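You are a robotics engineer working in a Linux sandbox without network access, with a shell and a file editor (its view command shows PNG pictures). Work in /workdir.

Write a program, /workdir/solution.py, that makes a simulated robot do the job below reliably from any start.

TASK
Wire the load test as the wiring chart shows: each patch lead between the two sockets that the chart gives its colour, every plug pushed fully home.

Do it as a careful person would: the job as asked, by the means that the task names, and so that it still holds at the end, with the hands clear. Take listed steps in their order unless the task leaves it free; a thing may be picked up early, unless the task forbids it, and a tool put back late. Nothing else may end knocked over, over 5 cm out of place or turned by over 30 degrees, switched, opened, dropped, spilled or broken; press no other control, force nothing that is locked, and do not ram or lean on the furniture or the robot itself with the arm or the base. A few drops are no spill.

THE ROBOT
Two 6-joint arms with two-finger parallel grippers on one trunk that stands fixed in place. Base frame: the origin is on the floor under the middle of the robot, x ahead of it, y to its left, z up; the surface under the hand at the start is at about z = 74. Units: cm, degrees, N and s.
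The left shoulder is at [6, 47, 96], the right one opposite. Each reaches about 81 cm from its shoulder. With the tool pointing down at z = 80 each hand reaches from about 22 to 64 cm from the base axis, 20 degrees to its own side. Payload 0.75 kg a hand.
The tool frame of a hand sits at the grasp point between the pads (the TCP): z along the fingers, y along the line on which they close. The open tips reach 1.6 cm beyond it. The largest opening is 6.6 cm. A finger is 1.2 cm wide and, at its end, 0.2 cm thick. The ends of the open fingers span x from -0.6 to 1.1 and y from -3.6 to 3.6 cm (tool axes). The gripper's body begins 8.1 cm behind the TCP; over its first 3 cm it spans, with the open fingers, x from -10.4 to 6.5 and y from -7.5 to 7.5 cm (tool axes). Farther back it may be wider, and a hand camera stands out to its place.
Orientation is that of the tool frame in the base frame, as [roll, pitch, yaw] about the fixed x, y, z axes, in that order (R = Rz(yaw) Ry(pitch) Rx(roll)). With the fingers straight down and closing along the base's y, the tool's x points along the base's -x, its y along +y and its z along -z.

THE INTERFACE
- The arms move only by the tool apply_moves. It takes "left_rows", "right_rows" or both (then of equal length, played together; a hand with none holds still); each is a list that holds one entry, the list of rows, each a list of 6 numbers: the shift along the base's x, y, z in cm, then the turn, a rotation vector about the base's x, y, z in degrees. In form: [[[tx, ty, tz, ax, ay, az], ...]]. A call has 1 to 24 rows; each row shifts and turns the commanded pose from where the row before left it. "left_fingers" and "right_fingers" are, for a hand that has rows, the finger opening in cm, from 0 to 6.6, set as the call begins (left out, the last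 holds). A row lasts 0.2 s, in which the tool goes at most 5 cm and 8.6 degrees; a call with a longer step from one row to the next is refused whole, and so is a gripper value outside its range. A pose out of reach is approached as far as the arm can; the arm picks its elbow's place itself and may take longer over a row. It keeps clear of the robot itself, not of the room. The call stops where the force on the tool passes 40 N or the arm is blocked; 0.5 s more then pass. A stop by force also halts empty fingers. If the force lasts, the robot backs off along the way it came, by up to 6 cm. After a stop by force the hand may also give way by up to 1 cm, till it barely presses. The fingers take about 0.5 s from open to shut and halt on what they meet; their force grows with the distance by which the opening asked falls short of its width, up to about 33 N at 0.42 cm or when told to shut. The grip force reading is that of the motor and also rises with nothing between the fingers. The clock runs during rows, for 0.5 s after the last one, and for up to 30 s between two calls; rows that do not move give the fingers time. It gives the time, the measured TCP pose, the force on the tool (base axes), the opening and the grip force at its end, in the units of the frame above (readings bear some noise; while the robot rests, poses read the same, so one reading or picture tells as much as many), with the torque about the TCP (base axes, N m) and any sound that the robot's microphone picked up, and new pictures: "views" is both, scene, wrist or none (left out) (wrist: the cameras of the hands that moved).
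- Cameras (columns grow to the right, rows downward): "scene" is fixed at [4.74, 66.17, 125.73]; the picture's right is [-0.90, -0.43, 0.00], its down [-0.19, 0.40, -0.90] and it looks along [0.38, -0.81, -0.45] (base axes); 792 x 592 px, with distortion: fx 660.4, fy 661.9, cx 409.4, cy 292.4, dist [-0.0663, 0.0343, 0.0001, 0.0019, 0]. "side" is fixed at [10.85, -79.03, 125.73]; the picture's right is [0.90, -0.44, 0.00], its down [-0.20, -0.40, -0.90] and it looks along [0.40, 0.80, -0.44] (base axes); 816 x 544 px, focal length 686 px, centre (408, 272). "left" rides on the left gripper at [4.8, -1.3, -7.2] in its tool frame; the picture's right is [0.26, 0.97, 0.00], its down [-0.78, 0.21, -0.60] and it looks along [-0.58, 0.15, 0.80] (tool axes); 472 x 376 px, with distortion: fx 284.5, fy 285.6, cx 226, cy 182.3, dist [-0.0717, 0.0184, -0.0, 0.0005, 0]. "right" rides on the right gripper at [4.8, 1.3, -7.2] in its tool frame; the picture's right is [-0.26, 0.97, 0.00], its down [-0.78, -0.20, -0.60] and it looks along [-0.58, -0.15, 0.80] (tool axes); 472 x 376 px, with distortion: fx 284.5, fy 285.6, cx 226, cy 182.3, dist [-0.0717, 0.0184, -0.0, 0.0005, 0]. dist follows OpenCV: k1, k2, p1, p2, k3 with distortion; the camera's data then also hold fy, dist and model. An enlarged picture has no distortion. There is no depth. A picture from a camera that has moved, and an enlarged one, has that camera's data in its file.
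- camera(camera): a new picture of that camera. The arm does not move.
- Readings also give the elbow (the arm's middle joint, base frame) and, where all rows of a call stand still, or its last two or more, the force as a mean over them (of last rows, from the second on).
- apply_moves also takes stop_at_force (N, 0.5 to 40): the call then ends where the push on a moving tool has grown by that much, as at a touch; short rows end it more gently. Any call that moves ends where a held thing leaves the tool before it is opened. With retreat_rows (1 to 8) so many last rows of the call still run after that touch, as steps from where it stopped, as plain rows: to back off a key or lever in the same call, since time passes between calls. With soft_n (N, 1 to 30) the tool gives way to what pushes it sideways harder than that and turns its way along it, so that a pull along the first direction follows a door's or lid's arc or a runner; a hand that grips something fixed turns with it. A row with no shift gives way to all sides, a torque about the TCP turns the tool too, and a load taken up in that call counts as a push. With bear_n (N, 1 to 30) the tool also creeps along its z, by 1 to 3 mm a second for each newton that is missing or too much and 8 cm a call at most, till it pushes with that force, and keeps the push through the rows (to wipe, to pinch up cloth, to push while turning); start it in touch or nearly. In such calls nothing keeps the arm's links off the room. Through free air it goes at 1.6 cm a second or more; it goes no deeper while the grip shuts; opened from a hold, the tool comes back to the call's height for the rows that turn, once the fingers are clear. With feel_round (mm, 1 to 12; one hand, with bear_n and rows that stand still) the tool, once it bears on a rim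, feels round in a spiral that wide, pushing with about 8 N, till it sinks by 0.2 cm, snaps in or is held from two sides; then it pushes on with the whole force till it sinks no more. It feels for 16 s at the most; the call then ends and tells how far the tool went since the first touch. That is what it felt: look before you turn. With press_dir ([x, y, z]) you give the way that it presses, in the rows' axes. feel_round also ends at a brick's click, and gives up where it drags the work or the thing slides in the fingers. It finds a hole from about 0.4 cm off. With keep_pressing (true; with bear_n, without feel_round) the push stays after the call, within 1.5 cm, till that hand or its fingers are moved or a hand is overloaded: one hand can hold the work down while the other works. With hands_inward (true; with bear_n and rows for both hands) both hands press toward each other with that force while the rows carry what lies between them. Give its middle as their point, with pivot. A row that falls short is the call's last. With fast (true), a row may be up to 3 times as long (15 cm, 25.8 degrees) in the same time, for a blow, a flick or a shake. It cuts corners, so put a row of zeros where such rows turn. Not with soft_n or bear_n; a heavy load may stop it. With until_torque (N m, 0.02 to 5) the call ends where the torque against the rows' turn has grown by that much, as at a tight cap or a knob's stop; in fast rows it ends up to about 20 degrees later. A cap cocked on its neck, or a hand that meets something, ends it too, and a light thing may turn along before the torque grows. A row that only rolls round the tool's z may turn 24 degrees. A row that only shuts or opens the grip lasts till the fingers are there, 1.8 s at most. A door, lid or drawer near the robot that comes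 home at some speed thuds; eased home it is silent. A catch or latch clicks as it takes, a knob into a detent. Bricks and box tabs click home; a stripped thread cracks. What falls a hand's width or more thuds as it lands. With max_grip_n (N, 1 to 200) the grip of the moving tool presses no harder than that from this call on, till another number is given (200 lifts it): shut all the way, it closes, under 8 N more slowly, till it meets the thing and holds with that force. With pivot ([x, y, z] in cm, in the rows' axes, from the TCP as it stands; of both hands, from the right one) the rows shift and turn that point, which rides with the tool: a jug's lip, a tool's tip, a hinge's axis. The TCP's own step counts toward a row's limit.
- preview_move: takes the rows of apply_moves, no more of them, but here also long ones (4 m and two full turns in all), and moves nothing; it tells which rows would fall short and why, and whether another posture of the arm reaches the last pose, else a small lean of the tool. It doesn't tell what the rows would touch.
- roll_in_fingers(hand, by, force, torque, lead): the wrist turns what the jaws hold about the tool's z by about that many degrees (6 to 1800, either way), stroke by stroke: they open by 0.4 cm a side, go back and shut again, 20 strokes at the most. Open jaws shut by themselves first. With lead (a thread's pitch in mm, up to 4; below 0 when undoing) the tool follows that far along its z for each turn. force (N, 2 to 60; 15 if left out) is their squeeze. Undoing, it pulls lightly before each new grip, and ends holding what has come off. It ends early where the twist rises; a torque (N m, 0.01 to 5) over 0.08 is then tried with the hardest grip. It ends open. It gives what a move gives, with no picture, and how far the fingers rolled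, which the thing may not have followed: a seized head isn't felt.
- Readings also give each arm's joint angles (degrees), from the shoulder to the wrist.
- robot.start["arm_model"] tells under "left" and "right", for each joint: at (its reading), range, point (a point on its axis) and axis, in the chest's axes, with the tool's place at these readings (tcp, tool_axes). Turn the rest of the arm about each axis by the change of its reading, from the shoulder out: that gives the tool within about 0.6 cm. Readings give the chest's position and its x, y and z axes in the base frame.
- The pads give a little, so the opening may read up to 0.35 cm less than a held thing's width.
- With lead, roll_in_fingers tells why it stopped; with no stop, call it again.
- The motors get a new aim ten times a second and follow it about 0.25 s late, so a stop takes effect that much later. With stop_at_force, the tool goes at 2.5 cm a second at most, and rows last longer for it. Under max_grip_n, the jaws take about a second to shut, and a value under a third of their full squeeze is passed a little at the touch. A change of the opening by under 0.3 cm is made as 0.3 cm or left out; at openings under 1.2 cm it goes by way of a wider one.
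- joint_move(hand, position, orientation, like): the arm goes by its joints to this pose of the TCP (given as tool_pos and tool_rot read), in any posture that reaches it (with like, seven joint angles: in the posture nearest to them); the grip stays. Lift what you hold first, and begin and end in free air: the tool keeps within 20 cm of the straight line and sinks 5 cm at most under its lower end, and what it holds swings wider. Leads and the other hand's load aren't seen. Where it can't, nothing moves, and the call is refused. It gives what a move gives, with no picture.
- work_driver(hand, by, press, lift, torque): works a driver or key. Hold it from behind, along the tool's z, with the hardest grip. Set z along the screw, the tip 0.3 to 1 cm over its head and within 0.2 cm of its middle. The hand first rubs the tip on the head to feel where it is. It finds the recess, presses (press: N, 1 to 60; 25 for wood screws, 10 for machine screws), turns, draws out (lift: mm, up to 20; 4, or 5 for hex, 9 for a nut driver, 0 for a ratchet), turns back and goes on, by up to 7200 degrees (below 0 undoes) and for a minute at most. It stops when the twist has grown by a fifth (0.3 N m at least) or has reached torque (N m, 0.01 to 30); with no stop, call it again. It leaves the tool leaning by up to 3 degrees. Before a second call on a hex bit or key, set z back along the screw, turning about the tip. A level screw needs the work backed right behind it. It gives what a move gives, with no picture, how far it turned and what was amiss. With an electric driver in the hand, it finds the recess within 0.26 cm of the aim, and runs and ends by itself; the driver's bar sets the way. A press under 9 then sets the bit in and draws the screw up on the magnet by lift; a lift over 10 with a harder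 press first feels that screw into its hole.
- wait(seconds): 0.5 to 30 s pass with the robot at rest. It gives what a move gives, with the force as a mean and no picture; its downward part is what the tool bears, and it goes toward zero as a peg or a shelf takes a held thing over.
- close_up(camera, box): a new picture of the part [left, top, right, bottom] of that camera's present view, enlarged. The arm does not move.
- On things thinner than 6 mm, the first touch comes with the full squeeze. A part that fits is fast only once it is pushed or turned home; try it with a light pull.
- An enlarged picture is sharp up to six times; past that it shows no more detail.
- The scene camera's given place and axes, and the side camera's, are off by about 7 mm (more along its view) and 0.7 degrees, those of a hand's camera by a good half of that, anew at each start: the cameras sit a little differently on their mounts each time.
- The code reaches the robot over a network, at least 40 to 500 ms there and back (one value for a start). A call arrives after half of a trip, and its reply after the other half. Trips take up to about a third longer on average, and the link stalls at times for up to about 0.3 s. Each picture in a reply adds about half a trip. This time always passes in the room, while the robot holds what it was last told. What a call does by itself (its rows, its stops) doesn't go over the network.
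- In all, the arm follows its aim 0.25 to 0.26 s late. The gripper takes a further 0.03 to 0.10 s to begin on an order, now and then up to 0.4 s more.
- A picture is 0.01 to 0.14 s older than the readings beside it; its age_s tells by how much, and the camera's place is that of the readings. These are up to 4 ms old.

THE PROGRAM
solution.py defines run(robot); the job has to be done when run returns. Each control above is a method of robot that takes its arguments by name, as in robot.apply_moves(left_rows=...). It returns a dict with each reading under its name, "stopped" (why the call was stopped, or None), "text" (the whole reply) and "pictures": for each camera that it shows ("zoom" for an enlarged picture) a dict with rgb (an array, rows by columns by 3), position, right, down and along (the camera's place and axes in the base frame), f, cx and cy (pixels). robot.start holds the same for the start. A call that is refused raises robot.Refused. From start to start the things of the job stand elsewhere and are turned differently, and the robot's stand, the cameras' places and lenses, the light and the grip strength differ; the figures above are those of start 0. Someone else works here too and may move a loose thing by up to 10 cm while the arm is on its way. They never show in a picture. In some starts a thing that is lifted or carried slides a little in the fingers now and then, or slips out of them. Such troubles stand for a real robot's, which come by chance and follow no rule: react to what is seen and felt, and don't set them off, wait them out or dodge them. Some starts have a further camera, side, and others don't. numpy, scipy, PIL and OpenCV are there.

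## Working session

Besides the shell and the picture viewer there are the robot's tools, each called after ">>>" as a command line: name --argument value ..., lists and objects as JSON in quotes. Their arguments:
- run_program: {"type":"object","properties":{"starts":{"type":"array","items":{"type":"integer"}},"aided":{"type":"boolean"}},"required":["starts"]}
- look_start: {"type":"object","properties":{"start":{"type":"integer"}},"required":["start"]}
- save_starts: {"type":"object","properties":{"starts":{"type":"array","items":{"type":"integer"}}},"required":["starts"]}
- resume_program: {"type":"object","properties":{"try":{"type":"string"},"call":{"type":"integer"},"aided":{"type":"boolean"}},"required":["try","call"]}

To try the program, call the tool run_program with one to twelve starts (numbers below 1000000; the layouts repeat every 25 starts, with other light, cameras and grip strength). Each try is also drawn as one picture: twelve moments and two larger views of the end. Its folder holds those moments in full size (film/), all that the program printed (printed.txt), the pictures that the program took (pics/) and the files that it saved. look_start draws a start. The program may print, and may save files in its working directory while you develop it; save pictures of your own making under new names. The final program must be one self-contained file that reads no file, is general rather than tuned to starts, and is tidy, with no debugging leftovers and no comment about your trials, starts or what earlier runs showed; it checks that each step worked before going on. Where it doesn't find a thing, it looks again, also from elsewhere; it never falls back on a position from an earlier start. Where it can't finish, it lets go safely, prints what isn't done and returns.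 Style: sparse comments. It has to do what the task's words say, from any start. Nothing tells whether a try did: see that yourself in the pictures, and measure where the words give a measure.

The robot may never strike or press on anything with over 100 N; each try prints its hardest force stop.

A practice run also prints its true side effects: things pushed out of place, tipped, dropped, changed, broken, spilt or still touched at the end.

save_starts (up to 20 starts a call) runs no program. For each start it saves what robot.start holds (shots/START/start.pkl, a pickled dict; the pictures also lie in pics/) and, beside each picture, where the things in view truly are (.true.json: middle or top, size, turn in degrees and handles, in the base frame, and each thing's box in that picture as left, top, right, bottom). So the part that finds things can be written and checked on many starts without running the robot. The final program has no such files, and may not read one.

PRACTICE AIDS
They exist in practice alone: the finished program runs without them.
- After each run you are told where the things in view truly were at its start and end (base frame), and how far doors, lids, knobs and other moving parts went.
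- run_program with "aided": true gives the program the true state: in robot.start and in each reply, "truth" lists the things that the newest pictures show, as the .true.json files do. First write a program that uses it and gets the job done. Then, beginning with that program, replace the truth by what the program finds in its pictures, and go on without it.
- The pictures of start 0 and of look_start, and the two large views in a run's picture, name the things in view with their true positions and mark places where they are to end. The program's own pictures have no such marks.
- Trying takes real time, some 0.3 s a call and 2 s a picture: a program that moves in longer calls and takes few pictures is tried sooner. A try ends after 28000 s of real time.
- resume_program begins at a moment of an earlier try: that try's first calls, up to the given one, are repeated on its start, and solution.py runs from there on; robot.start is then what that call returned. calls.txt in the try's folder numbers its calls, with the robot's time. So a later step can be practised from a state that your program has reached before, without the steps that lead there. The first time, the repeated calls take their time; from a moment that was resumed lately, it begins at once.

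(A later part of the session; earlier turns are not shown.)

>>> run_program --starts '[800,801,802,803,804,805,806,807,808,809,810,811]'

```text
start 800: the program ran to its end; ended at 936 s after 366 calls; force stops 0; side effects: none; picture: runs/041_start800/film.png
truly, at the start (base frame, cm): yellow patch lead middle [24.7, 12.9, 74.5]; yellow patch plug middle [32.5, 20.7, 74.6], turned -57.0 degrees; yellow patch plug middle [35.3, 16.7, 74.6], turned -60.0 degrees; red patch lead middle [26.1, 13.2, 74.2]; red patch plug middle [36.9, 10.1, 74.6], turned -119.0 degrees; red patch plug middle [34.5, 6.0, 74.6], turned -116.0 degrees; green patch lead middle [35.1, 3.1, 74.3]; green patch plug middle [46.5, 5.6, 74.6], turned -84.0 degrees; green patch plug middle [45.4, 1.4, 74.6], turned -88.0 degrees; black patch lead middle [37.3, -6.7, 74.3]; black patch plug middle [48.5, -7.6, 74.6], turned -105.0 degrees; black patch plug middle [47.1, -12.2, 74.6], turned -108.0 degrees; blue patch lead middle [32.9, -30.1, 74.3]; blue patch plug middle [43.7, -27.4, 74.6], turned -89.0 degrees; blue patch plug middle [43.9, -32.2, 74.6], turned -89.0 degrees; mains adapter box middle [39.1, -37.5, 76.0], turned -6.0 degrees
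truly, at the end (base frame, cm): yellow patch lead middle [41.2, 7.9, 76.5]; yellow patch plug middle [50.9, 16.8, 78.0], turned -90.0 degrees; yellow patch plug middle [50.9, -1.4, 78.0], turned -90.0 degrees; red patch lead middle [40.5, 15.3, 76.1]; red patch plug middle [50.9, 21.2, 78.0], turned -90.0 degrees; red patch plug middle [50.9, 9.7, 78.0], turned -90.0 degrees; green patch lead middle [40.3, -18.0, 76.1]; green patch plug middle [50.9, -14.6, 78.0], turned -90.0 degrees; green patch plug middle [50.9, -21.0, 78.0], turned -90.0 degrees; black patch lead middle [40.4, -0.1, 76.2]; black patch plug middle [50.9, 5.3, 78.0], turned -90.0 degrees; black patch plug middle [51.0, -5.8, 78.0], turned -90.0 degrees; blue patch lead middle [40.7, -18.0, 76.5]; blue patch plug middle [50.9, -10.2, 78.0], turned -90.0 degrees; blue patch plug middle [50.9, -25.4, 78.0], turned -90.0 degrees; long thumb nut middle [34.1, 50.6, 79.6], turned -90.0 degrees
truly, parts that move: shipping carton left bottom flap turns from 90 (shut) to 0 (open) degrees: 0 at the start, 0 to 0 on the way, 0 at the end
Trying again: other leads lie too near the yellow plug
Trying again: something is in the way of the yellow plug
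Trying again: other leads lie too near the blue plug
All leads are wired as the chart shows.

start 801: the program ran to its end; ended at 1297 s after 482 calls; force stops 0; side effects: none; picture: runs/041_start801/film.png
truly, at the start (base frame, cm): yellow patch lead middle [28.3, 24.6, 74.3]; yellow patch plug middle [39.5, 25.5, 74.6], turned -98.0 degrees; yellow patch plug middle [38.8, 20.7, 74.6], turned -98.0 degrees; red patch lead middle [33.2, 8.8, 74.4]; red patch plug middle [41.9, 15.7, 74.6], turned -67.0 degrees; red patch plug middle [44.0, 11.4, 74.6], turned -63.0 degrees; green patch lead middle [30.1, 8.4, 74.5]; green patch plug middle [41.4, 6.3, 74.6], turned -111.0 degrees; green patch plug middle [38.3, 0.8, 74.6], turned -124.0 degrees; black patch lead middle [35.7, -6.6, 74.3]; black patch plug middle [46.7, -4.8, 74.6], turned -93.0 degrees; black patch plug middle [46.4, -9.6, 74.6], turned -93.0 degrees; blue patch lead middle [32.0, -24.7, 74.3]; blue patch plug middle [42.2, -20.0, 74.6], turned -78.0 degrees; blue patch plug middle [43.2, -24.7, 74.6], turned -78.0 degrees; mains adapter box middle [39.1, -32.5, 76.0], turned -6.0 degrees
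truly, at the end (base frame, cm): yellow patch lead middle [41.5, 13.0, 75.8]; yellow patch plug middle [50.9, 21.8, 78.0], turned -90.0 degrees; yellow patch plug middle [50.9, 3.6, 78.0], turned -90.0 degrees; red patch lead middle [40.6, 20.4, 76.1]; red patch plug middle [50.9, 26.2, 78.0], turned -90.0 degrees; red patch plug middle [50.9, 14.7, 78.0], turned -90.0 degrees; green patch lead middle [40.4, -11.8, 75.9]; green patch plug middle [50.9, -9.6, 78.0], turned -91.0 degrees; green patch plug middle [50.9, -16.0, 78.0], turned -90.0 degrees; black patch lead middle [40.5, 4.7, 76.1]; black patch plug middle [50.9, 10.3, 78.0], turned -90.0 degrees; black patch plug middle [50.9, -0.8, 78.0], turned -90.0 degrees; blue patch lead middle [40.7, -12.0, 76.9]; blue patch plug middle [50.9, -5.2, 78.0], turned -90.0 degrees; blue patch plug middle [51.0, -20.4, 78.0], turned -90.0 degrees; shipping carton left bottom flap middle [29.1, -48.5, 74.8], turned to 0.0 degrees (shut 90.0, open 0.0)
truly, parts that move: shipping carton left bottom flap turns from 90 (shut) to 0 (open) degrees: 0 at the start, 0 to 0 on the way, 0 at the end
Trying again: other leads lie too near the green plug
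Trying again: other leads lie too near the green plug
Trying again: other leads lie too near the green plug
Trying again: other leads lie too near the red plug
Trying again: something is in the way of the red plug
Trying again: something is in the way of the red plug
Trying again: something is in the way of the red plug
Trying again: the plug sits badly in the fingers
Trying again: the black plug is not seen where it was
All leads are wired as the chart shows.

start 802: the program ran to its end; ended at 715 s after 315 calls; force stops 0; side effects: none; picture: runs/041_start802/film.png
truly, at the start (base frame, cm): yellow patch lead middle [33.3, 24.7, 74.3]; yellow patch plug middle [43.7, 20.6, 74.6], turned -124.0 degrees; yellow patch plug middle [41.0, 16.6, 74.6], turned -124.0 degrees; red patch lead middle [35.8, 3.0, 74.3]; red patch plug middle [45.0, 9.4, 74.6], turned -68.0 degrees; red patch plug middle [46.8, 5.0, 74.6], turned -68.0 degrees; green patch lead middle [31.3, -5.3, 74.3]; green patch plug middle [41.5, -0.8, 74.6], turned -78.0 degrees; green patch plug middle [42.5, -5.5, 74.6], turned -78.0 degrees; black patch lead middle [36.0, -18.1, 74.3]; black patch plug middle [44.2, -10.6, 74.6], turned -63.0 degrees; black patch plug middle [46.6, -14.7, 74.6], turned -59.0 degrees; blue patch lead middle [32.3, -21.9, 74.4]; blue patch plug middle [43.3, -19.5, 74.6], turned -83.0 degrees; blue patch plug middle [43.2, -23.6, 74.6], turned -89.0 degrees; burnt power module middle [34.1, 39.0, 74.9], turned -84.0 degrees
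truly, at the end (base frame, cm): yellow patch lead middle [41.4, 8.9, 76.7]; yellow patch plug middle [50.9, 16.8, 78.0], turned -90.0 degrees; yellow patch plug middle [50.9, -1.4, 78.0], turned -91.0 degrees; red patch lead middle [41.1, 13.7, 76.2]; red patch plug middle [50.9, 21.2, 78.0], turned -90.0 degrees; red patch plug middle [50.9, 9.7, 78.0], turned -90.0 degrees; green patch lead middle [40.7, -16.3, 76.5]; green patch plug middle [50.9, -14.6, 78.0], turned -90.0 degrees; green patch plug middle [50.9, -21.0, 78.0], turned -90.0 degrees; black patch lead middle [40.4, -0.1, 76.3]; black patch plug middle [51.0, 5.3, 78.0], turned -90.0 degrees; black patch plug middle [50.9, -5.8, 78.0], turned -90.0 degrees; blue patch lead middle [40.8, -17.2, 76.4]; blue patch plug middle [51.0, -10.2, 78.0], turned -90.0 degrees; blue patch plug middle [50.9, -25.4, 78.0], turned -90.0 degrees; long thumb nut middle [34.1, 50.6, 79.6], turned -90.0 degrees
truly, parts that move: shipping carton left bottom flap turns from 90 (shut) to 0 (open) degrees: 0 at the start, 0 to 0 on the way, 0 at the end
Trying again: other leads lie too near the blue plug
Trying again: other leads lie too near the blue plug
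All leads are wired as the chart shows.

start 803: the program ran to its end; ended at 4252 s after 1903 calls; force stops 3, the hardest at 48 N; side effects: none; picture: runs/041_start803/film.png
truly, at the start (base frame, cm): yellow patch lead middle [28.9, 30.0, 74.3]; yellow patch plug middle [39.4, 33.6, 74.6], turned -84.0 degrees; yellow patch plug middle [40.0, 28.9, 74.6], turned -84.0 degrees; red patch lead middle [28.5, 19.2, 74.3]; red patch plug middle [39.4, 21.6, 74.6], turned -90.0 degrees; red patch plug middle [39.4, 16.8, 74.6], turned -90.0 degrees; green patch lead middle [38.4, 4.1, 74.4]; green patch plug middle [46.3, 11.8, 74.6], turned -58.0 degrees; green patch plug middle [48.9, 7.8, 74.6], turned -58.0 degrees; black patch lead middle [27.1, 5.0, 74.3]; black patch plug middle [38.0, 2.2, 74.6], turned -117.0 degrees; black patch plug middle [35.8, -2.1, 74.6], turned -117.0 degrees; blue patch lead middle [33.5, -19.7, 74.3]; blue patch plug middle [42.7, -13.3, 74.6], turned -68.0 degrees; blue patch plug middle [44.5, -17.7, 74.6], turned -68.0 degrees; mains adapter box middle [39.1, -27.5, 76.0], turned -6.0 degrees
truly, at the end (base frame, cm): yellow patch lead middle [41.3, 17.6, 76.1]; yellow patch plug middle [50.9, 26.8, 78.0], turned -90.0 degrees; yellow patch plug middle [50.9, 8.6, 78.0], turned -90.0 degrees; red patch lead middle [40.6, 25.7, 76.1]; red patch plug middle [50.9, 31.2, 78.0], turned -90.0 degrees; red patch plug middle [50.9, 19.7, 78.0], turned -90.0 degrees; green patch lead middle [41.9, -4.1, 76.9]; green patch plug middle [50.9, -4.6, 78.0], turned 90.0 degrees; green patch plug middle [50.9, -11.0, 78.0], turned 91.0 degrees; black patch lead middle [42.4, 6.3, 77.1]; black patch plug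 middle [50.9, 15.3, 78.0], turned -91.0 degrees; black patch plug middle [50.7, 4.2, 78.0], turned -90.0 degrees; blue patch lead middle [40.8, -7.9, 76.1]; blue patch plug middle [50.9, -0.2, 78.0], turned -90.0 degrees; blue patch plug middle [50.9, -15.4, 78.0], turned -90.0 degrees; shipping carton left bottom flap middle [29.1, -43.5, 74.8], turned to 0.0 degrees (shut 90.0, open 0.0)
truly, parts that move: shipping carton left bottom flap turns from 90 (shut) to 0 (open) degrees: 0 at the start, 0 to 0 on the way, 0 at the end

Trying again: the black lead cannot be drawn out
Trying again: no black plug is within reach
Trying again: the black lead cannot be drawn out
Trying again: no black plug is within reach
Trying again: the black lead cannot be drawn out
Trying again: no black plug is within reach
Trying again: no black plug is within reach
Trying again: the black lead cannot be drawn out
Trying again: no black plug is within reach
Trying again: the black lead cannot be drawn out
Trying again: no black plug is within reach
Trying again: the black lead cannot be drawn out
Trying again: no black plug is within reach
Trying again: the black lead cannot be drawn out
Trying again: no black plug is within reach
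Trying again: no black plug is within reach
Trying again: the black lead cannot be drawn out
Trying again: no black plug is within reach
Trying again: the black lead cannot be drawn out
Trying again: no black plug is within reach
Trying again: the black lead cannot be drawn out
Trying again: no black plug is within reach
Trying again: the black lead cannot be drawn out
Trying again: no black plug is within reach
Trying again: no black plug is within reach
Trying again: the black lead cannot be drawn out
Trying again: no black plug is within reach
Trying again: the black lead cannot be drawn out
Trying again: no black plug is within reach
Trying again: the black lead cannot be drawn out
Trying again: no black plug is within reach
Trying again: the black lead cannot be drawn out
Trying again: no black plug is within reach
Trying again: no black plug is within reach
Trying again: the black lead cannot be drawn out
Trying again: no black plug is within reach
Trying again: the black lead cannot be drawn out
Trying again: no black plug is within reach
Trying again: the black lead cannot be drawn out
Trying again: no black plug is within reach
Trying again: the black lead cannot be drawn out
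Trying again: no black plug is within reach
Trying again: no black plug is within reach
Trying again: the black lead cannot be drawn out
Trying again: no black plug is within reach
Trying again: the black lead cannot be drawn out
Trying again: no black plug is within reach
Trying again: the black lead cannot be drawn out
Trying again: no black plug is within reach
Trying again: the black lead cannot be drawn out
Trying again: no black plug is within reach
Trying again: no black plug is within reach
Trying again: the black lead cannot be drawn out
Not done: black plug in socket 6 from the left

start 804: the program ran to its end; ended at 692 s after 306 calls; force stops 0; side effects: none; picture: runs/041_start804/film.png
truly, at the start (base frame, cm): yellow patch lead middle [30.3, 24.8, 74.3]; yellow patch plug middle [41.5, 24.0, 74.6], turned -107.0 degrees; yellow patch plug middle [40.1, 19.4, 74.6], turned -107.0 degrees; red patch lead middle [35.7, 6.1, 74.3]; red patch plug middle [46.6, 8.4, 74.6], turned -91.0 degrees; red patch plug middle [46.5, 3.6, 74.6], turned -91.0 degrees; green patch lead middle [39.6, -10.2, 74.3]; green patch plug middle [49.0, -11.4, 74.6], turned -88.0 degrees; green patch plug middle [49.2, -16.2, 74.6], turned -88.0 degrees; black patch lead middle [28.1, -17.9, 74.3]; black patch plug middle [37.0, -11.1, 74.6], turned -65.0 degrees; black patch plug middle [39.0, -15.4, 74.6], turned -65.0 degrees; blue patch lead middle [31.8, -24.7, 74.3]; blue patch plug middle [42.7, -22.0, 74.6], turned -89.0 degrees; blue patch plug middle [42.8, -26.8, 74.6], turned -89.0 degrees; burnt power module middle [34.0, 39.0, 74.9], turned -84.0 degrees
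truly, at the end (base frame, cm): yellow patch lead middle [41.3, 8.6, 76.6]; yellow patch plug middle [50.9, 16.8, 78.0], turned -90.0 degrees; yellow patch plug middle [50.9, -1.4, 78.0], turned -90.0 degrees; red patch lead middle [41.2, 13.5, 76.2]; red patch plug middle [50.9, 21.2, 78.0], turned -89.0 degrees; red patch plug middle [50.9, 9.7, 78.0], turned -90.0 degrees; green patch lead middle [41.3, -14.5, 76.1]; green patch plug middle [50.9, -14.6, 78.0], turned -90.0 degrees; green patch plug middle [51.0, -21.0, 78.0], turned -90.0 degrees; black patch lead middle [40.4, -0.1, 76.3]; black patch plug middle [50.9, 5.3, 78.0], turned -90.0 degrees; black patch plug middle [51.0, -5.8, 78.0], turned -90.0 degrees; blue patch lead middle [40.7, -17.5, 76.5]; blue patch plug middle [51.0, -10.2, 78.0], turned -90.0 degrees; blue patch plug middle [50.9, -25.4, 78.0], turned -90.0 degrees; long thumb nut middle [34.0, 50.6, 79.6], turned -90.0 degrees
truly, parts that move: shipping carton left bottom flap turns from 90 (shut) to 0 (open) degrees: 0 at the start, 0 to 0 on the way, 0 at the end
Trying again: other leads lie too near the blue plug
All leads are wired as the chart shows.

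start 805: the program ran to its end; ended at 846 s after 361 calls; force stops 0; side effects: none; picture: runs/041_start805/film.png
truly, at the start (base frame, cm): yellow patch lead middle [29.1, 14.7, 74.3]; yellow patch plug middle [38.0, 21.4, 74.6], turned -66.0 degrees; yellow patch plug middle [40.0, 17.1, 74.6], turned -66.0 degrees; red patch lead middle [35.5, 8.6, 74.3]; red patch plug middle [46.5, 10.5, 74.6], turned -93.0 degrees; red patch plug middle [46.2, 5.7, 74.6], turned -93.0 degrees; green patch lead middle [26.8, -0.4, 74.3]; green patch plug middle [37.9, -0.4, 74.6], turned -102.0 degrees; green patch plug middle [37.0, -5.2, 74.6], turned -104.0 degrees; black patch lead middle [37.0, -4.7, 74.3]; black patch plug middle [48.2, -4.0, 74.6], turned -99.0 degrees; black patch plug middle [47.4, -8.7, 74.6], turned -99.0 degrees; blue patch lead middle [31.5, -22.6, 74.3]; blue patch plug middle [41.7, -18.0, 74.6], turned -78.0 degrees; blue patch plug middle [42.7, -22.7, 74.6], turned -78.0 degrees; mains adapter box middle [39.1, -37.5, 76.0], turned -6.0 degrees
truly, at the end (base frame, cm): yellow patch lead middle [41.9, 9.8, 77.0]; yellow patch plug middle [50.9, 16.8, 78.0], turned -90.0 degrees; yellow patch plug middle [50.9, -1.4, 78.0], turned -91.0 degrees; red patch lead middle [40.7, 14.4, 76.2]; red patch plug middle [50.9, 21.2, 78.0], turned -89.0 degrees; red patch plug middle [50.9, 9.7, 78.0], turned -90.0 degrees; green patch lead middle [40.2, -17.9, 76.2]; green patch plug middle [50.9, -14.6, 78.0], turned -90.0 degrees; green patch plug middle [50.9, -21.0, 78.0], turned -90.0 degrees; black patch lead middle [41.8, 1.4, 76.8]; black patch plug middle [50.9, -5.8, 78.0], turned -90.0 degrees; black patch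 plug middle [50.9, 5.3, 78.0], turned -90.0 degrees; blue patch lead middle [40.8, -17.8, 76.2]; blue patch plug middle [50.9, -10.2, 78.0], turned -90.0 degrees; blue patch plug middle [50.9, -25.4, 78.0], turned -90.0 degrees; long thumb nut middle [34.1, 50.6, 79.6], turned -90.0 degrees
truly, parts that move: shipping carton left bottom flap turns from 90 (shut) to 0 (open) degrees: 0 at the start, 0 to 0 on the way, 0 at the end
Trying again: other leads lie too near the yellow plug
Trying again: other leads lie too near the black plug
Trying again: a black plug is not to be seen
Trying again: something is in the way of the black lead
Trying again: a black plug is not to be seen
Trying again: other leads lie too near the black plug
All leads are wired as the chart shows.

start 806: the program ran to its end; ended at 762 s after 329 calls; force stops 0; side effects: none; picture: runs/041_start806/film.png
truly, at the start (base frame, cm): yellow patch lead middle [32.0, 26.7, 74.4]; yellow patch plug middle [42.3, 30.8, 74.6], turned -81.0 degrees; yellow patch plug middle [43.2, 26.5, 74.6], turned -82.0 degrees; red patch lead middle [29.5, 21.6, 74.4]; red patch plug middle [40.5, 19.9, 74.6], turned -109.0 degrees; red patch plug middle [39.1, 16.4, 74.6], turned -105.0 degrees; green patch lead middle [26.7, 3.4, 74.3]; green patch plug middle [35.9, 9.7, 74.6], turned -69.0 degrees; green patch plug middle [37.8, 5.1, 74.6], turned -69.0 degrees; black patch lead middle [35.1, 8.8, 74.2]; black patch plug middle [46.2, 10.2, 74.6], turned -95.0 degrees; black patch plug middle [45.8, 5.4, 74.6], turned -95.0 degrees; blue patch lead middle [27.3, -9.8, 74.3]; blue patch plug middle [38.5, -10.3, 74.6], turned -105.0 degrees; blue patch plug middle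 [37.3, -15.0, 74.6], turned -105.0 degrees; mains adapter box middle [39.1, -27.5, 76.0], turned -6.0 degrees
truly, at the end (base frame, cm): yellow patch lead middle [41.4, 17.6, 76.0]; yellow patch plug middle [50.9, 26.8, 78.0], turned -90.0 degrees; yellow patch plug middle [50.9, 8.6, 78.0], turned -91.0 degrees; red patch lead middle [40.8, 25.5, 77.4]; red patch plug middle [50.9, 31.2, 78.0], turned 90.0 degrees; red patch plug middle [50.9, 19.7, 78.0], turned -93.0 degrees; green patch lead middle [40.2, -8.1, 76.3]; green patch plug middle [50.9, -4.6, 78.0], turned -90.0 degrees; green patch plug middle [50.9, -11.0, 78.0], turned -90.0 degrees; black patch lead middle [40.4, 9.7, 76.2]; black patch plug middle [50.9, 15.3, 78.0], turned -90.0 degrees; black patch plug middle [50.9, 4.2, 78.0], turned -90.0 degrees; blue patch lead middle [40.8, -7.7, 76.2]; blue patch plug middle [50.9, -0.2, 78.0], turned -90.0 degrees; blue patch plug middle [50.9, -15.4, 78.0], turned -90.0 degrees; shipping carton left bottom flap middle [29.1, -43.5, 74.8], turned to 0.0 degrees (shut 90.0, open 0.0)
truly, parts that move: shipping carton left bottom flap turns from 90 (shut) to 0 (open) degrees: 0 at the start, 0 to 0 on the way, 0 at the end
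Trying again: other leads lie too near the green plug
Trying again: other leads lie too near the green plug
Trying again: the red plug is not seen where it was
Trying again: other leads lie too near the black plug
All leads are wired as the chart shows.

start 807: the program ran to its end; ended at 772 s after 292 calls; force stops 0; side effects: none; picture: runs/041_start807/film.png
truly, at the start (base frame, cm): yellow patch lead middle [31.9, 27.2, 74.3]; yellow patch plug middle [42.6, 24.0, 74.6], turned -120.0 degrees; yellow patch plug middle [40.2, 19.8, 74.6], turned -120.0 degrees; red patch lead middle [26.4, 7.2, 74.3]; red patch plug middle [36.9, 10.9, 74.6], turned -83.0 degrees; red patch plug middle [37.5, 6.2, 74.6], turned -83.0 degrees; green patch lead middle [36.7, -2.0, 74.3]; green patch plug middle [44.7, 5.9, 74.6], turned -58.0 degrees; green patch plug middle [47.2, 1.9, 74.6], turned -58.0 degrees; black patch lead middle [29.4, -10.4, 74.3]; black patch plug middle [40.6, -10.7, 74.6], turned -104.0 degrees; black patch plug middle [39.5, -15.3, 74.6], turned -104.0 degrees; blue patch lead middle [29.2, -17.8, 74.3]; blue patch plug middle [39.9, -21.2, 74.6], turned -120.0 degrees; blue patch plug middle [37.5, -25.4, 74.6], turned -120.0 degrees; mains adapter box middle [39.1, -37.5, 76.0], turned -6.0 degrees
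truly, at the end (base frame, cm): yellow patch lead middle [41.4, 7.6, 76.1]; yellow patch plug middle [50.9, 16.8, 78.0], turned -90.0 degrees; yellow patch plug middle [50.9, -1.4, 78.0], turned -91.0 degrees; red patch lead middle [40.5, 15.5, 76.1]; red patch plug middle [50.9, 21.2, 78.0], turned -90.0 degrees; red patch plug middle [50.9, 9.7, 78.0], turned -90.0 degrees; green patch lead middle [40.2, -17.5, 76.1]; green patch plug middle [50.9, -14.6, 78.0], turned -90.0 degrees; green patch plug middle [50.9, -21.0, 78.0], turned -90.0 degrees; black patch lead middle [40.4, -0.1, 76.2]; black patch plug middle [50.9, 5.3, 78.0], turned -90.0 degrees; black patch plug middle [50.9, -5.8, 78.0], turned -91.0 degrees; blue patch lead middle [40.8, -17.9, 76.3]; blue patch plug middle [50.9, -10.2, 78.0], turned -90.0 degrees; blue patch plug middle [50.9, -25.4, 78.0], turned -90.0 degrees; long thumb nut middle [34.1, 50.6, 79.6], turned -90.0 degrees
truly, parts that move: shipping carton left bottom flap turns from 90 (shut) to 0 (open) degrees: 0 at the start, 0 to 0 on the way, 0 at the end
All leads are wired as the chart shows.

start 808: the program ran to its end; ended at 875 s after 352 calls; force stops 0; side effects: none; picture: runs/041_start808/film.png
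truly, at the start (base frame, cm): yellow patch lead middle [29.7, 19.5, 74.3]; yellow patch plug middle [40.6, 22.2, 74.6], turned -86.0 degrees; yellow patch plug middle [40.5, 18.7, 74.6], turned -85.0 degrees; red patch lead middle [29.4, 15.3, 74.4]; red patch plug middle [40.2, 12.9, 74.6], turned -113.0 degrees; red patch plug middle [38.6, 9.3, 74.6], turned -112.0 degrees; green patch lead middle [36.1, -7.4, 74.3]; green patch plug middle [44.5, 0.0, 74.6], turned -61.0 degrees; green patch plug middle [46.8, -4.2, 74.6], turned -61.0 degrees; black patch lead middle [29.4, -12.7, 74.4]; black patch plug middle [40.3, -10.9, 74.6], turned -92.0 degrees; black patch plug middle [40.4, -15.9, 74.6], turned -95.0 degrees; blue patch lead middle [35.5, -31.9, 74.3]; blue patch plug middle [43.9, -24.6, 74.6], turned -60.0 degrees; blue patch plug middle [46.3, -28.8, 74.6], turned -60.0 degrees; mains adapter box middle [39.1, -37.5, 76.0], turned -6.0 degrees
truly, at the end (base frame, cm): yellow patch lead middle [41.3, 7.6, 76.1]; yellow patch plug middle [50.9, 16.8, 78.0], turned -90.0 degrees; yellow patch plug middle [50.9, -1.4, 78.0], turned -91.0 degrees; red patch lead middle [41.6, 16.8, 76.6]; red patch plug middle [50.9, 21.2, 78.0], turned 90.0 degrees; red patch plug middle [50.9, 9.7, 78.0], turned 90.0 degrees; green patch lead middle [40.2, -17.8, 76.1]; green patch plug middle [50.9, -14.6, 78.0], turned -90.0 degrees; green patch plug middle [50.9, -21.0, 78.0], turned -90.0 degrees; black patch lead middle [41.6, -0.4, 76.5]; black patch plug middle [50.9, 5.3, 78.0], turned 90.0 degrees; black patch plug middle [50.9, -5.8, 78.0], turned 90.0 degrees; blue patch lead middle [40.8, -17.2, 76.4]; blue patch plug middle [50.9, -10.2, 78.0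], turned -90.0 degrees; blue patch plug middle [50.9, -25.4, 78.0], turned -91.0 degrees; long thumb nut middle [34.1, 50.6, 79.6], turned -90.0 degrees
truly, parts that move: shipping carton left bottom flap turns from 90 (shut) to 0 (open) degrees: 0 at the start, 0 to 0 on the way, 0 at the end
Trying again: the red plug is not seen where it was
Trying again: other leads lie too near the red plug
Trying again: other leads lie too near the blue plug
Trying again: the blue lead cannot be drawn out
Trying again: other leads lie too near the blue plug
All leads are wired as the chart shows.

start 809: the program ran to its end; ended at 872 s after 317 calls; force stops 0; side effects: none; picture: runs/041_start809/film.png
truly, at the start (base frame, cm): yellow patch lead middle [33.5, 26.0, 74.3]; yellow patch plug middle [43.9, 21.9, 74.6], turned -124.0 degrees; yellow patch plug middle [41.1, 17.9, 74.6], turned -124.0 degrees; red patch lead middle [26.2, 5.1, 74.5]; red patch plug middle [35.7, 11.3, 74.6], turned -71.0 degrees; red patch plug middle [37.0, 6.7, 74.6], turned -65.0 degrees; green patch lead middle [32.9, -0.7, 74.4]; green patch plug middle [44.1, -1.4, 74.6], turned -103.0 degrees; green patch plug middle [42.7, -6.0, 74.6], turned -106.0 degrees; black patch lead middle [29.2, -11.7, 74.3]; black patch plug middle [40.4, -10.8, 74.6], turned -98.0 degrees; black patch plug middle [39.7, -15.5, 74.6], turned -98.0 degrees; blue patch lead middle [24.9, -20.6, 74.3]; blue patch plug middle [36.0, -19.0, 74.6], turned -94.0 degrees; blue patch plug middle [35.7, -23.8, 74.6], turned -94.0 degrees; mains adapter box middle [39.1, -37.5, 76.0], turned -6.0 degrees
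truly, at the end (base frame, cm): yellow patch lead middle [41.2, 7.6, 76.5]; yellow patch plug middle [50.9, 16.8, 78.0], turned -89.0 degrees; yellow patch plug middle [50.9, -1.4, 78.0], turned -90.0 degrees; red patch lead middle [40.6, 15.1, 76.1]; red patch plug middle [50.9, 21.2, 78.0], turned -90.0 degrees; red patch plug middle [50.9, 9.7, 78.0], turned -90.0 degrees; green patch lead middle [40.3, -16.8, 76.1]; green patch plug middle [50.9, -14.6, 78.0], turned -90.0 degrees; green patch plug middle [50.9, -21.0, 78.0], turned -90.0 degrees; black patch lead middle [40.4, 0.0, 76.2]; black patch plug middle [51.0, 5.3, 78.0], turned -90.0 degrees; black patch plug middle [50.9, -5.8, 78.0], turned -90.0 degrees; blue patch lead middle [40.7, -17.8, 76.5]; blue patch plug middle [50.9, -10.2, 78.0], turned -90.0 degrees; blue patch plug middle [50.9, -25.4, 78.0], turned -90.0 degrees; long thumb nut middle [34.1, 50.6, 79.6], turned -90.0 degrees
truly, parts that move: shipping carton left bottom flap turns from 90 (shut) to 0 (open) degrees: 0 at the start, 0 to 0 on the way, 0 at the end
Trying again: the black plug is not seen where it was
Trying again: a black plug is not to be seen
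All leads are wired as the chart shows.

start 810: the program ran to its end; ended at 747 s after 330 calls; force stops 0; side effects: none; picture: runs/041_start810/film.png
truly, at the start (base frame, cm): yellow patch lead middle [35.0, 18.0, 74.3]; yellow patch plug middle [44.8, 23.3, 74.6], turned -75.0 degrees; yellow patch plug middle [46.1, 18.6, 74.6], turned -75.0 degrees; red patch lead middle [30.0, 6.3, 74.3]; red patch plug middle [40.2, 10.9, 74.6], turned -78.0 degrees; red patch plug middle [41.2, 6.2, 74.6], turned -78.0 degrees; green patch lead middle [33.8, -5.8, 74.3]; green patch plug middle [42.7, 1.0, 74.6], turned -65.0 degrees; green patch plug middle [44.7, -3.4, 74.6], turned -65.0 degrees; black patch lead middle [32.6, -12.8, 74.4]; black patch plug middle [43.3, -9.7, 74.6], turned -83.0 degrees; black patch plug middle [43.7, -14.2, 74.6], turned -92.0 degrees; blue patch lead middle [34.9, -16.9, 74.3]; blue patch plug middle [44.9, -21.9, 74.6], turned -129.0 degrees; blue patch plug middle [41.9, -25.7, 74.6], turned -128.0 degrees; mains adapter box middle [39.1, -37.5, 76.0], turned -6.0 degrees
truly, at the end (base frame, cm): yellow patch lead middle [41.2, 7.8, 76.6]; yellow patch plug middle [50.9, 16.8, 78.0], turned -90.0 degrees; yellow patch plug middle [50.9, -1.4, 78.0], turned -90.0 degrees; red patch lead middle [40.5, 15.5, 76.1]; red patch plug middle [50.9, 21.2, 78.0], turned -90.0 degrees; red patch plug middle [50.9, 9.7, 78.0], turned -90.0 degrees; green patch lead middle [40.2, -18.0, 76.2]; green patch plug middle [50.9, -14.6, 78.0], turned -90.0 degrees; green patch plug middle [50.9, -21.0, 78.0], turned -90.0 degrees; black patch lead middle [40.5, -0.2, 76.1]; black patch plug middle [50.9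, 5.3, 78.0], turned -90.0 degrees; black patch plug middle [50.9, -5.8, 78.0], turned -90.0 degrees; blue patch lead middle [40.8, -17.8, 76.2]; blue patch plug middle [50.9, -10.2, 78.0], turned -90.0 degrees; blue patch plug middle [50.9, -25.4, 78.0], turned -90.0 degrees; long thumb nut middle [34.1, 50.6, 79.6], turned -90.0 degrees
truly, parts that move: shipping carton left bottom flap turns from 90 (shut) to 0 (open) degrees: 0 at the start, 0 to 0 on the way, 0 at the end
Trying again: other leads lie too near the green plug
Trying again: other leads lie too near the green plug
All leads are wired as the chart shows.

start 811: the program ran to its end; ended at 731 s after 305 calls; force stops 0; side effects: none; picture: runs/041_start811/film.png
truly, at the start (base frame, cm): yellow patch lead middle [28.0, 5.8, 74.3]; yellow patch plug middle [37.2, 12.0, 74.6], turned -69.0 degrees; yellow patch plug middle [39.0, 7.5, 74.6], turned -69.0 degrees; red patch lead middle [36.6, 4.3, 74.2]; red patch plug middle [47.0, 8.7, 74.6], turned -103.0 degrees; red patch plug middle [45.9, 4.0, 74.6], turned -103.0 degrees; green patch lead middle [33.3, -8.3, 74.3]; green patch plug middle [44.2, -5.4, 74.6], turned -88.0 degrees; green patch plug middle [44.3, -10.2, 74.6], turned -88.0 degrees; black patch lead middle [34.4, -20.2, 74.3]; black patch plug middle [44.9, -16.5, 74.6], turned -83.0 degrees; black patch plug middle [45.5, -21.2, 74.6], turned -83.0 degrees; blue patch lead middle [32.6, -38.2, 74.3]; blue patch plug middle [43.7, -36.8, 74.6], turned -96.0 degrees; blue patch plug middle [43.3, -41.6, 74.6], turned -96.0 degrees; burnt power module middle [34.1, 29.0, 74.9], turned -84.0 degrees
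truly, at the end (base frame, cm): yellow patch lead middle [41.3, -2.3, 76.4]; yellow patch plug middle [50.9, 6.8, 78.0], turned -90.0 degrees; yellow patch plug middle [50.9, -11.4, 78.0], turned -90.0 degrees; red patch lead middle [41.3, 3.2, 76.1]; red patch plug middle [50.9, 11.2, 78.0], turned -90.0 degrees; red patch plug middle [50.9, -0.3, 78.0], turned -90.0 degrees; green patch lead middle [40.2, -27.9, 76.1]; green patch plug middle [50.9, -24.6, 78.0], turned -90.0 degrees; green patch plug middle [50.9, -31.0, 78.0], turned -90.0 degrees; black patch lead middle [40.4, -10.1, 76.2]; black patch plug middle [50.9, -4.7, 78.0], turned -90.0 degrees; black patch plug middle [50.9, -15.8, 78.0], turned -90.0 degrees; blue patch lead middle [40.7, -28.0, 76.5]; blue patch plug middle [50.9, -20.2, 78.0], turned -90.0 degrees; blue patch plug middle [50.9, -35.4, 78.0], turned -90.0 degrees; long thumb nut middle [34.1, 40.6, 79.6], turned -90.0 degrees
Trying again: other leads lie too near the blue plug
All leads are wired as the chart shows.
```

```bash
cd /workdir; d=runs/041_start803; ls $d | head; ls $d/pics | wc -l; head -30 $d/printed.txt; wc -l $d/calls.txt; head -3 $d/calls.txt | cut -c1-250; cat /tmp/pv.py
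```

```text
calls.txt
film
film.png
pics
printed.txt
solution.py
1878
Trying again: other leads lie too near the yellow plug
Trying again: other leads lie too near the yellow plug
Trying again: the green plug is not seen where it was
Trying again: something is in the way of the green plug
Trying again: a green plug is not to be seen
Trying again: a green plug is not to be seen
Trying again: other leads lie too near the green plug
Trying again: a black plug is not to be seen
Trying again: a black plug is not to be seen
Trying again: a black plug is not to be seen
Trying again: no black plug is within reach
Trying again: no black plug is within reach
Trying again: no black plug is within reach
Trying again: the black lead cannot be drawn out
Trying again: no black plug is within reach
Trying again: the black lead cannot be drawn out
Trying again: no black plug is within reach
Trying again: no black plug is within reach
Trying again: the black lead cannot be drawn out
Trying again: no black plug is within reach
Trying again: no black plug is within reach
Trying again: the black lead cannot be drawn out
Trying again: no black plug is within reach
Trying again: the black lead cannot be drawn out
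Trying again: no black plug is within reach
Trying again: the black lead cannot be drawn out
Trying again: the black plug is not seen where it was
Trying again: the black lead cannot be drawn out
Trying again: no black plug is within reach
Trying again: no black plug is within reach
1903 runs/041_start803/calls.txt
1 2.5 s apply_moves
2 4.2 s apply_moves
3 6.4 s apply_moves
import sys,glob,cv2,re
sys.path.insert(0,'/workdir/dev')
from mont import montage
run,a,b,cols,w=sys.argv[1],*map(int,sys.argv[2:6])
fs=sorted((int(re.match(r'\d+',f.split('/')[-1]).group()),f) for f in glob.glob(f'/workdir/runs/{run}/pics/*.png'))
fs=[(n,f) for n,f in fs if a<=n<=b and ('zoom' in f)<=(len(sys.argv)<7 or 'z' in sys.argv[6])]
if len(sys.argv)>7: fs=[(n,f) for n,f in fs if str(n) in sys.argv[7].split(',')]
print([f.split('/')[-1] for n,f in fs])
cv2.imwrite('/workdir/v/a.png',montage([(255*(cv2.imread(f)[::-1,::-1]/255.)**.8).astype('uint8') for n,f in fs],cols,(w,int(w*376/472)),[f.split('/')[-1][:-4] for n,f in fs]))
```

View /workdir/runs/041_start803/film.png

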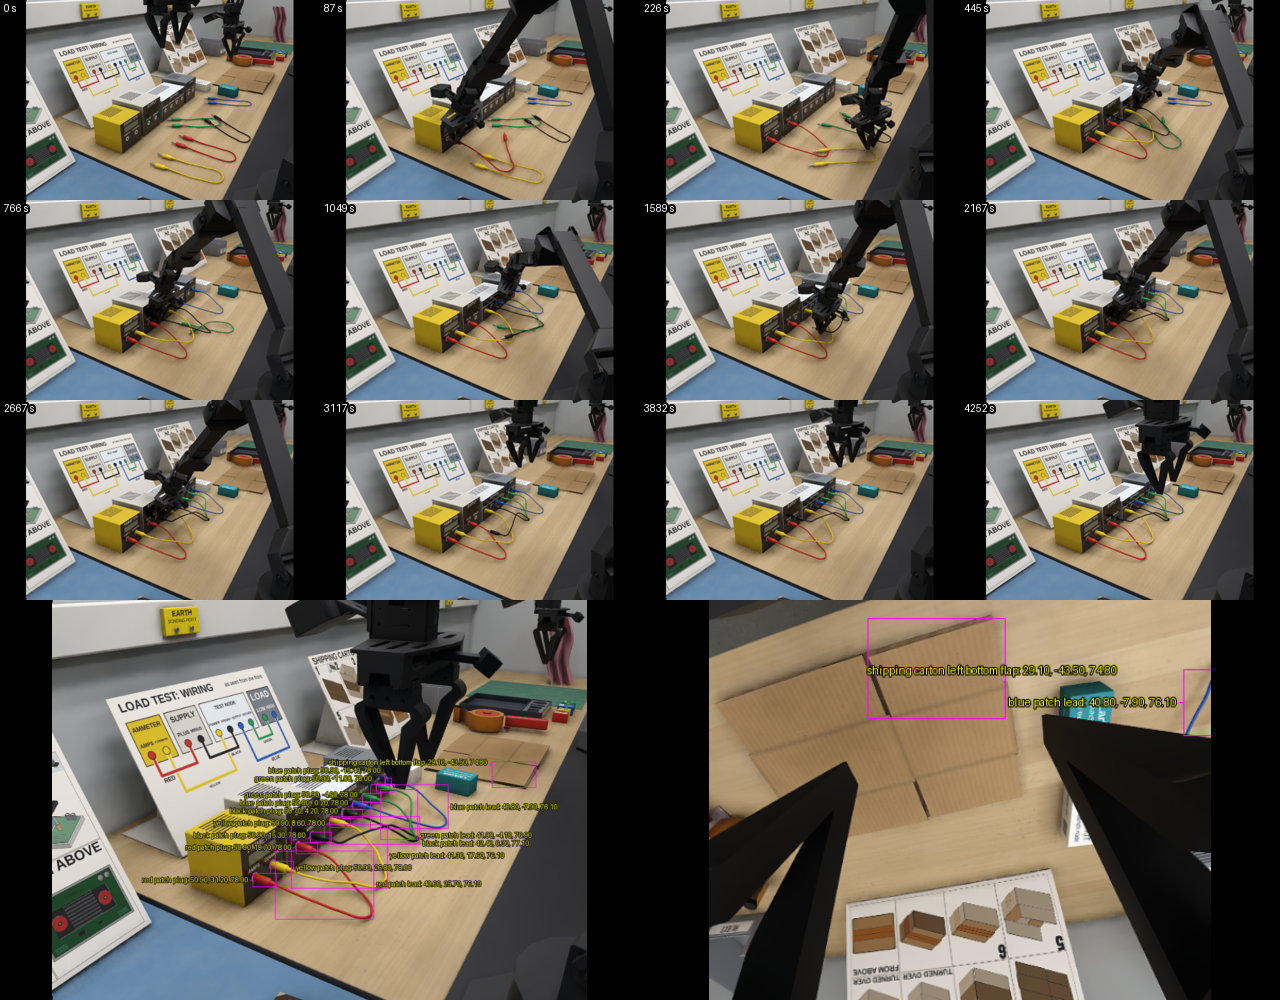

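```bash
cd /workdir; d=runs/041_start803; ls $d/pics/*zoom*.png | sed 's/.*\///;s/_zoom.png//' | sort -n | tr '\n' ' '; echo; grep close_up $d/calls.txt | awk '{printf "%s:%d ",$1,$2}'; echo; sed -n 30,60p $d/printed.txt; cat $d/pics/$(ls $d/pics | grep zoom.json | head -1) | head -c 900
```

```text
020 032 035 042 045 066 090 093 141 144 173 184 186 210 212 236 238 265 267 289 291 371 373 375 378 380 383 396 398 411 433 435 451 471 490 512 530 532 547 584 586 621 624 648 657 673 675 683 760 785 794 813 815 900 908 927 929 1015 1023 1039 1041 1125 1133 1149 1151 1237 1245 1261 1263 1349 1357 1373 1375 1459 1467 1484 1486 1568 1576 1593 1595 1611 1691 1699 1701 1714 1716 1731 1802 1810 1827 1829 1914 1922 1940 1942 1975 1977 1979 1983 1985 
15:37 24:59 26:65 32:76 34:81 50:116 69:156 71:162 112:247 114:253 140:308 150:330 152:335 173:377 175:382 197:431 199:437 224:488 226:493 246:532 248:537 323:701 325:704 327:706 330:712 332:715 335:720 347:743 349:745 361:769 382:818 384:820 399:853 418:896 437:939 458:985 475:1025 477:1030 491:1059 527:1137 529:1143 563:1221 565:1226 589:1283 597:1298 613:1336 615:1342 623:1356 697:1523 722:1579 730:1594 749:1634 751:1640 834:1831 842:1847 860:1889 862:1894 946:2090 954:2105 970:2141 972:2148 1054:2335 1062:2351 1078:2388 1080:2393 1164:2588 1172:2604 1188:2642 1190:2648 1274:2844 1282:2860 1298:2895 1300:2900 1383:3090 1391:3105 1407:3141 1409:3146 1490:3333 1498:3348 1515:3386 1517:3392 1533:3429 1612:3608 1620:3623 1622:3625 1634:3649 1636:3650 1651:3684 1721:3845 1729:3860 1746:3897 1748:3903 1832:4098 1840:4114 1858:4156 1860:4161 1893:4236 1895:4238 1897:4240 1900:4247 1902:4249 
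Trying again: no black plug is within reach
Trying again: the black lead cannot be drawn out
Trying again: no black plug is within reach
Trying again: the black lead cannot be drawn out
Trying again: no black plug is within reach
Trying again: the black lead cannot be drawn out
Trying again: no black plug is within reach
Trying again: the black lead cannot be drawn out
Trying again: no black plug is within reach
Trying again: no black plug is within reach
Trying again: the black lead cannot be drawn out
Trying again: no black plug is within reach
Trying again: the black lead cannot be drawn out
Trying again: no black plug is within reach
Trying again: the black lead cannot be drawn out
Trying again: no black plug is within reach
Trying again: the black lead cannot be drawn out
Trying again: no black plug is within reach
Trying again: no black plug is within reach
Trying again: the black lead cannot be drawn out
Trying again: no black plug is within reach
Trying again: the black lead cannot be drawn out
Trying again: no black plug is within reach
Trying again: the black lead cannot be drawn out
Trying again: no black plug is within reach
Trying again: the black lead cannot be drawn out
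Trying again: no black plug is within reach
Trying again: no black plug is within reach
Trying again: the black lead cannot be drawn out
Trying again: no black plug is within reach
Trying again: the black lead cannot be drawn out
{"position": [17.85, 7.38, 96.95], "right": [-0.113, 0.9886, -0.0994], "down": [0.3831, 0.1357, 0.9137], "along": [0.9168, 0.0652, -0.394], "f": 477.7, "cx": 255.8, "cy": 46.3, "age_s": 0.035}
```

```bash
cd /workdir; python3 /tmp/pv.py 041_start803 0 2000 5 300 z 586,621,624,648,657,673,675,683,760,785,794,813,815,900,908,927,929,1015,1023,1039
```

```text
['586_zoom.png', '621_zoom.png', '624_zoom.png', '648_zoom.png', '657_zoom.png', '673_zoom.png', '675_zoom.png', '683_zoom.png', '760_zoom.png', '785_zoom.png', '794_zoom.png', '813_zoom.png', '815_zoom.png', '900_zoom.png', '908_zoom.png', '927_zoom.png', '929_zoom.png', '1015_zoom.png', '1023_zoom.png', '1039_zoom.png']
```

View /workdir/v/a.png

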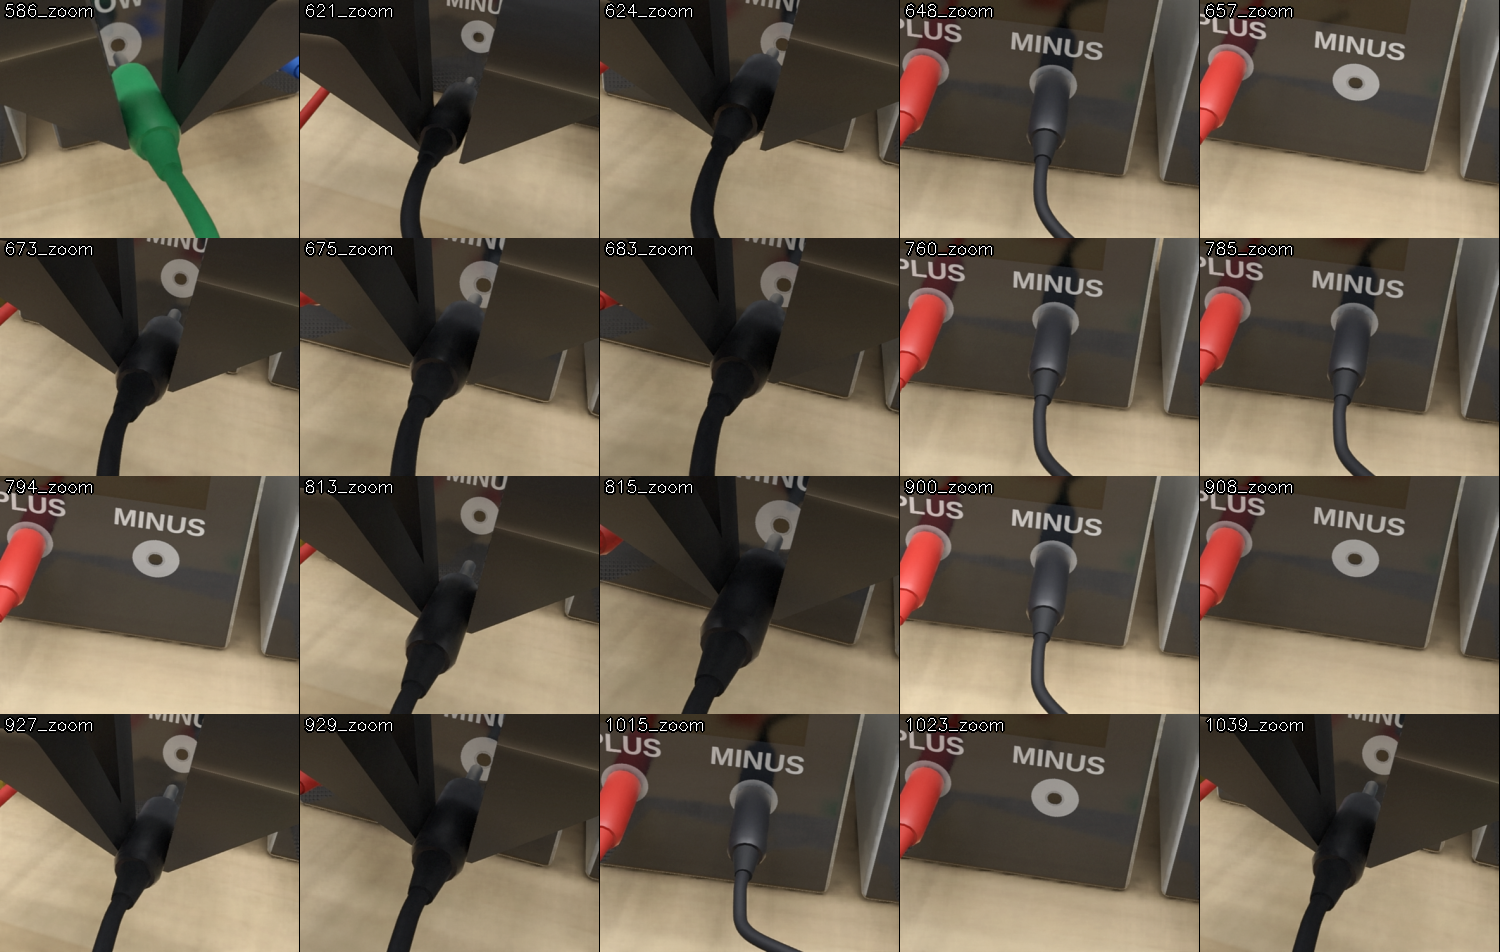

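```bash
cd /workdir; python3 /tmp/pv.py 041_start803 0 2000 5 300 z 1593,1595,1611,1691,1699,1701,1714,1716,1731,1802,1810,1827,1829,1914,1922,1940,1942,1977,1979,1983; cp v/a.png v/b.png; python3 /tmp/pv.py 041_start803 588 700 6 260 n | cut -c1-100
```

```text
['1593_zoom.png', '1595_zoom.png', '1611_zoom.png', '1691_zoom.png', '1699_zoom.png', '1701_zoom.png', '1714_zoom.png', '1716_zoom.png', '1731_zoom.png', '1802_zoom.png', '1810_zoom.png', '1827_zoom.png', '1829_zoom.png', '1914_zoom.png', '1922_zoom.png', '1940_zoom.png', '1942_zoom.png', '1977_zoom.png', '1979_zoom.png', '1983_zoom.png']
['601_left.png', '602_left.png', '603_left.png', '604_left.png', '606_right.png', '608_left.png', '6
```

View /workdir/v/b.png

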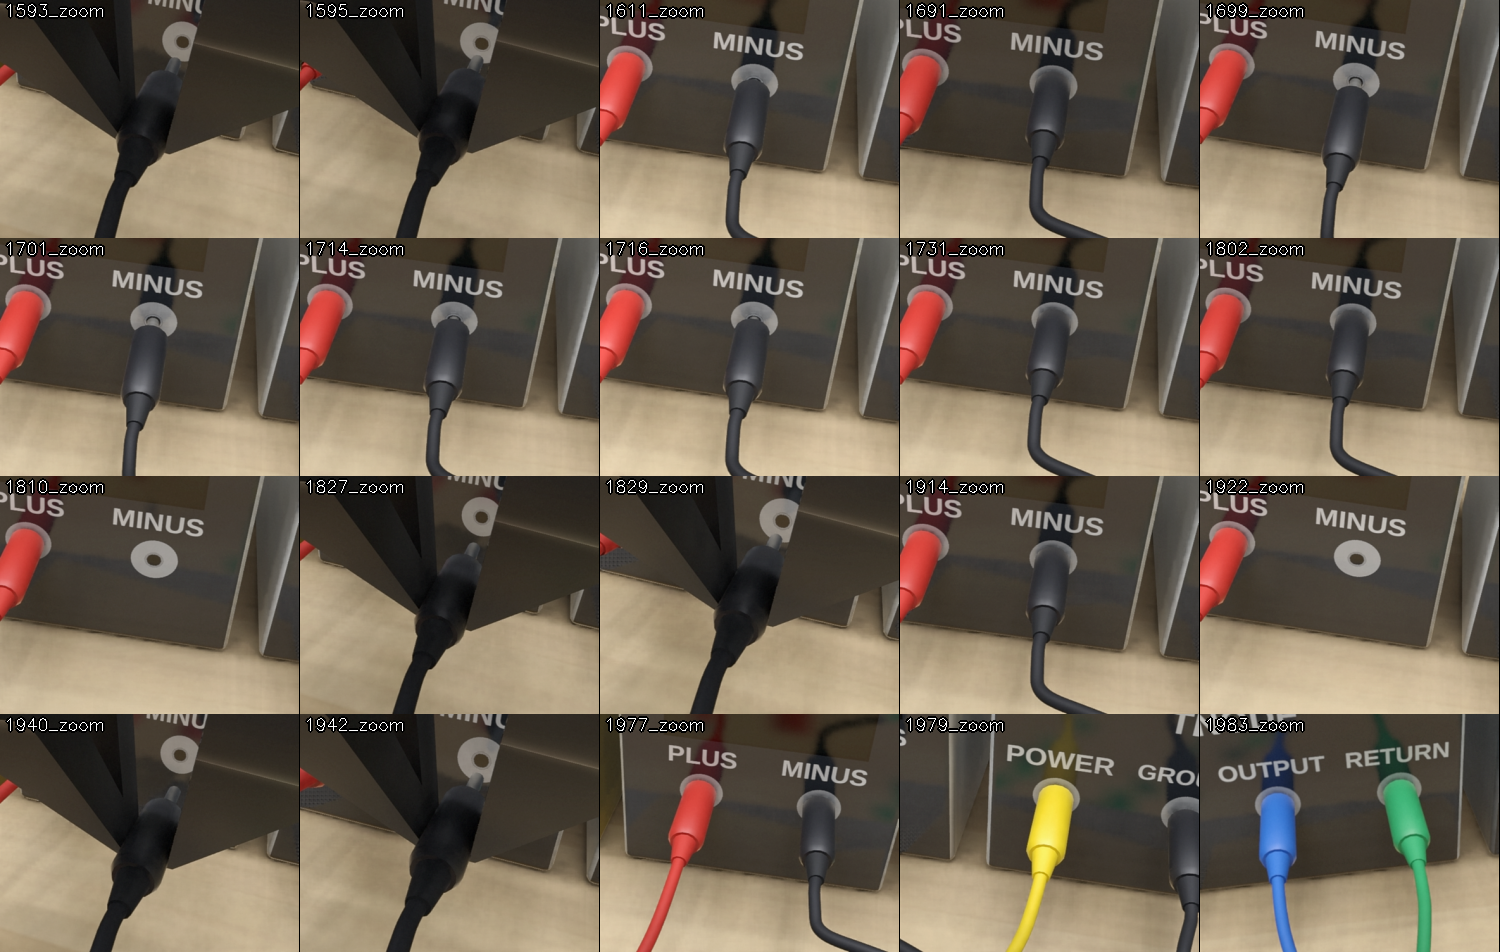

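```bash
cd /workdir; python3 /tmp/pv.py 041_start803 0 2000 5 300 z 371,373,375,378,380,383,396,398,411,433,435,451,471,490,512
```

```text
['371_zoom.png', '373_zoom.png', '375_zoom.png', '378_zoom.png', '380_zoom.png', '383_zoom.png', '396_zoom.png', '398_zoom.png', '411_zoom.png', '433_zoom.png', '435_zoom.png', '451_zoom.png', '471_zoom.png', '490_zoom.png', '512_zoom.png']
```

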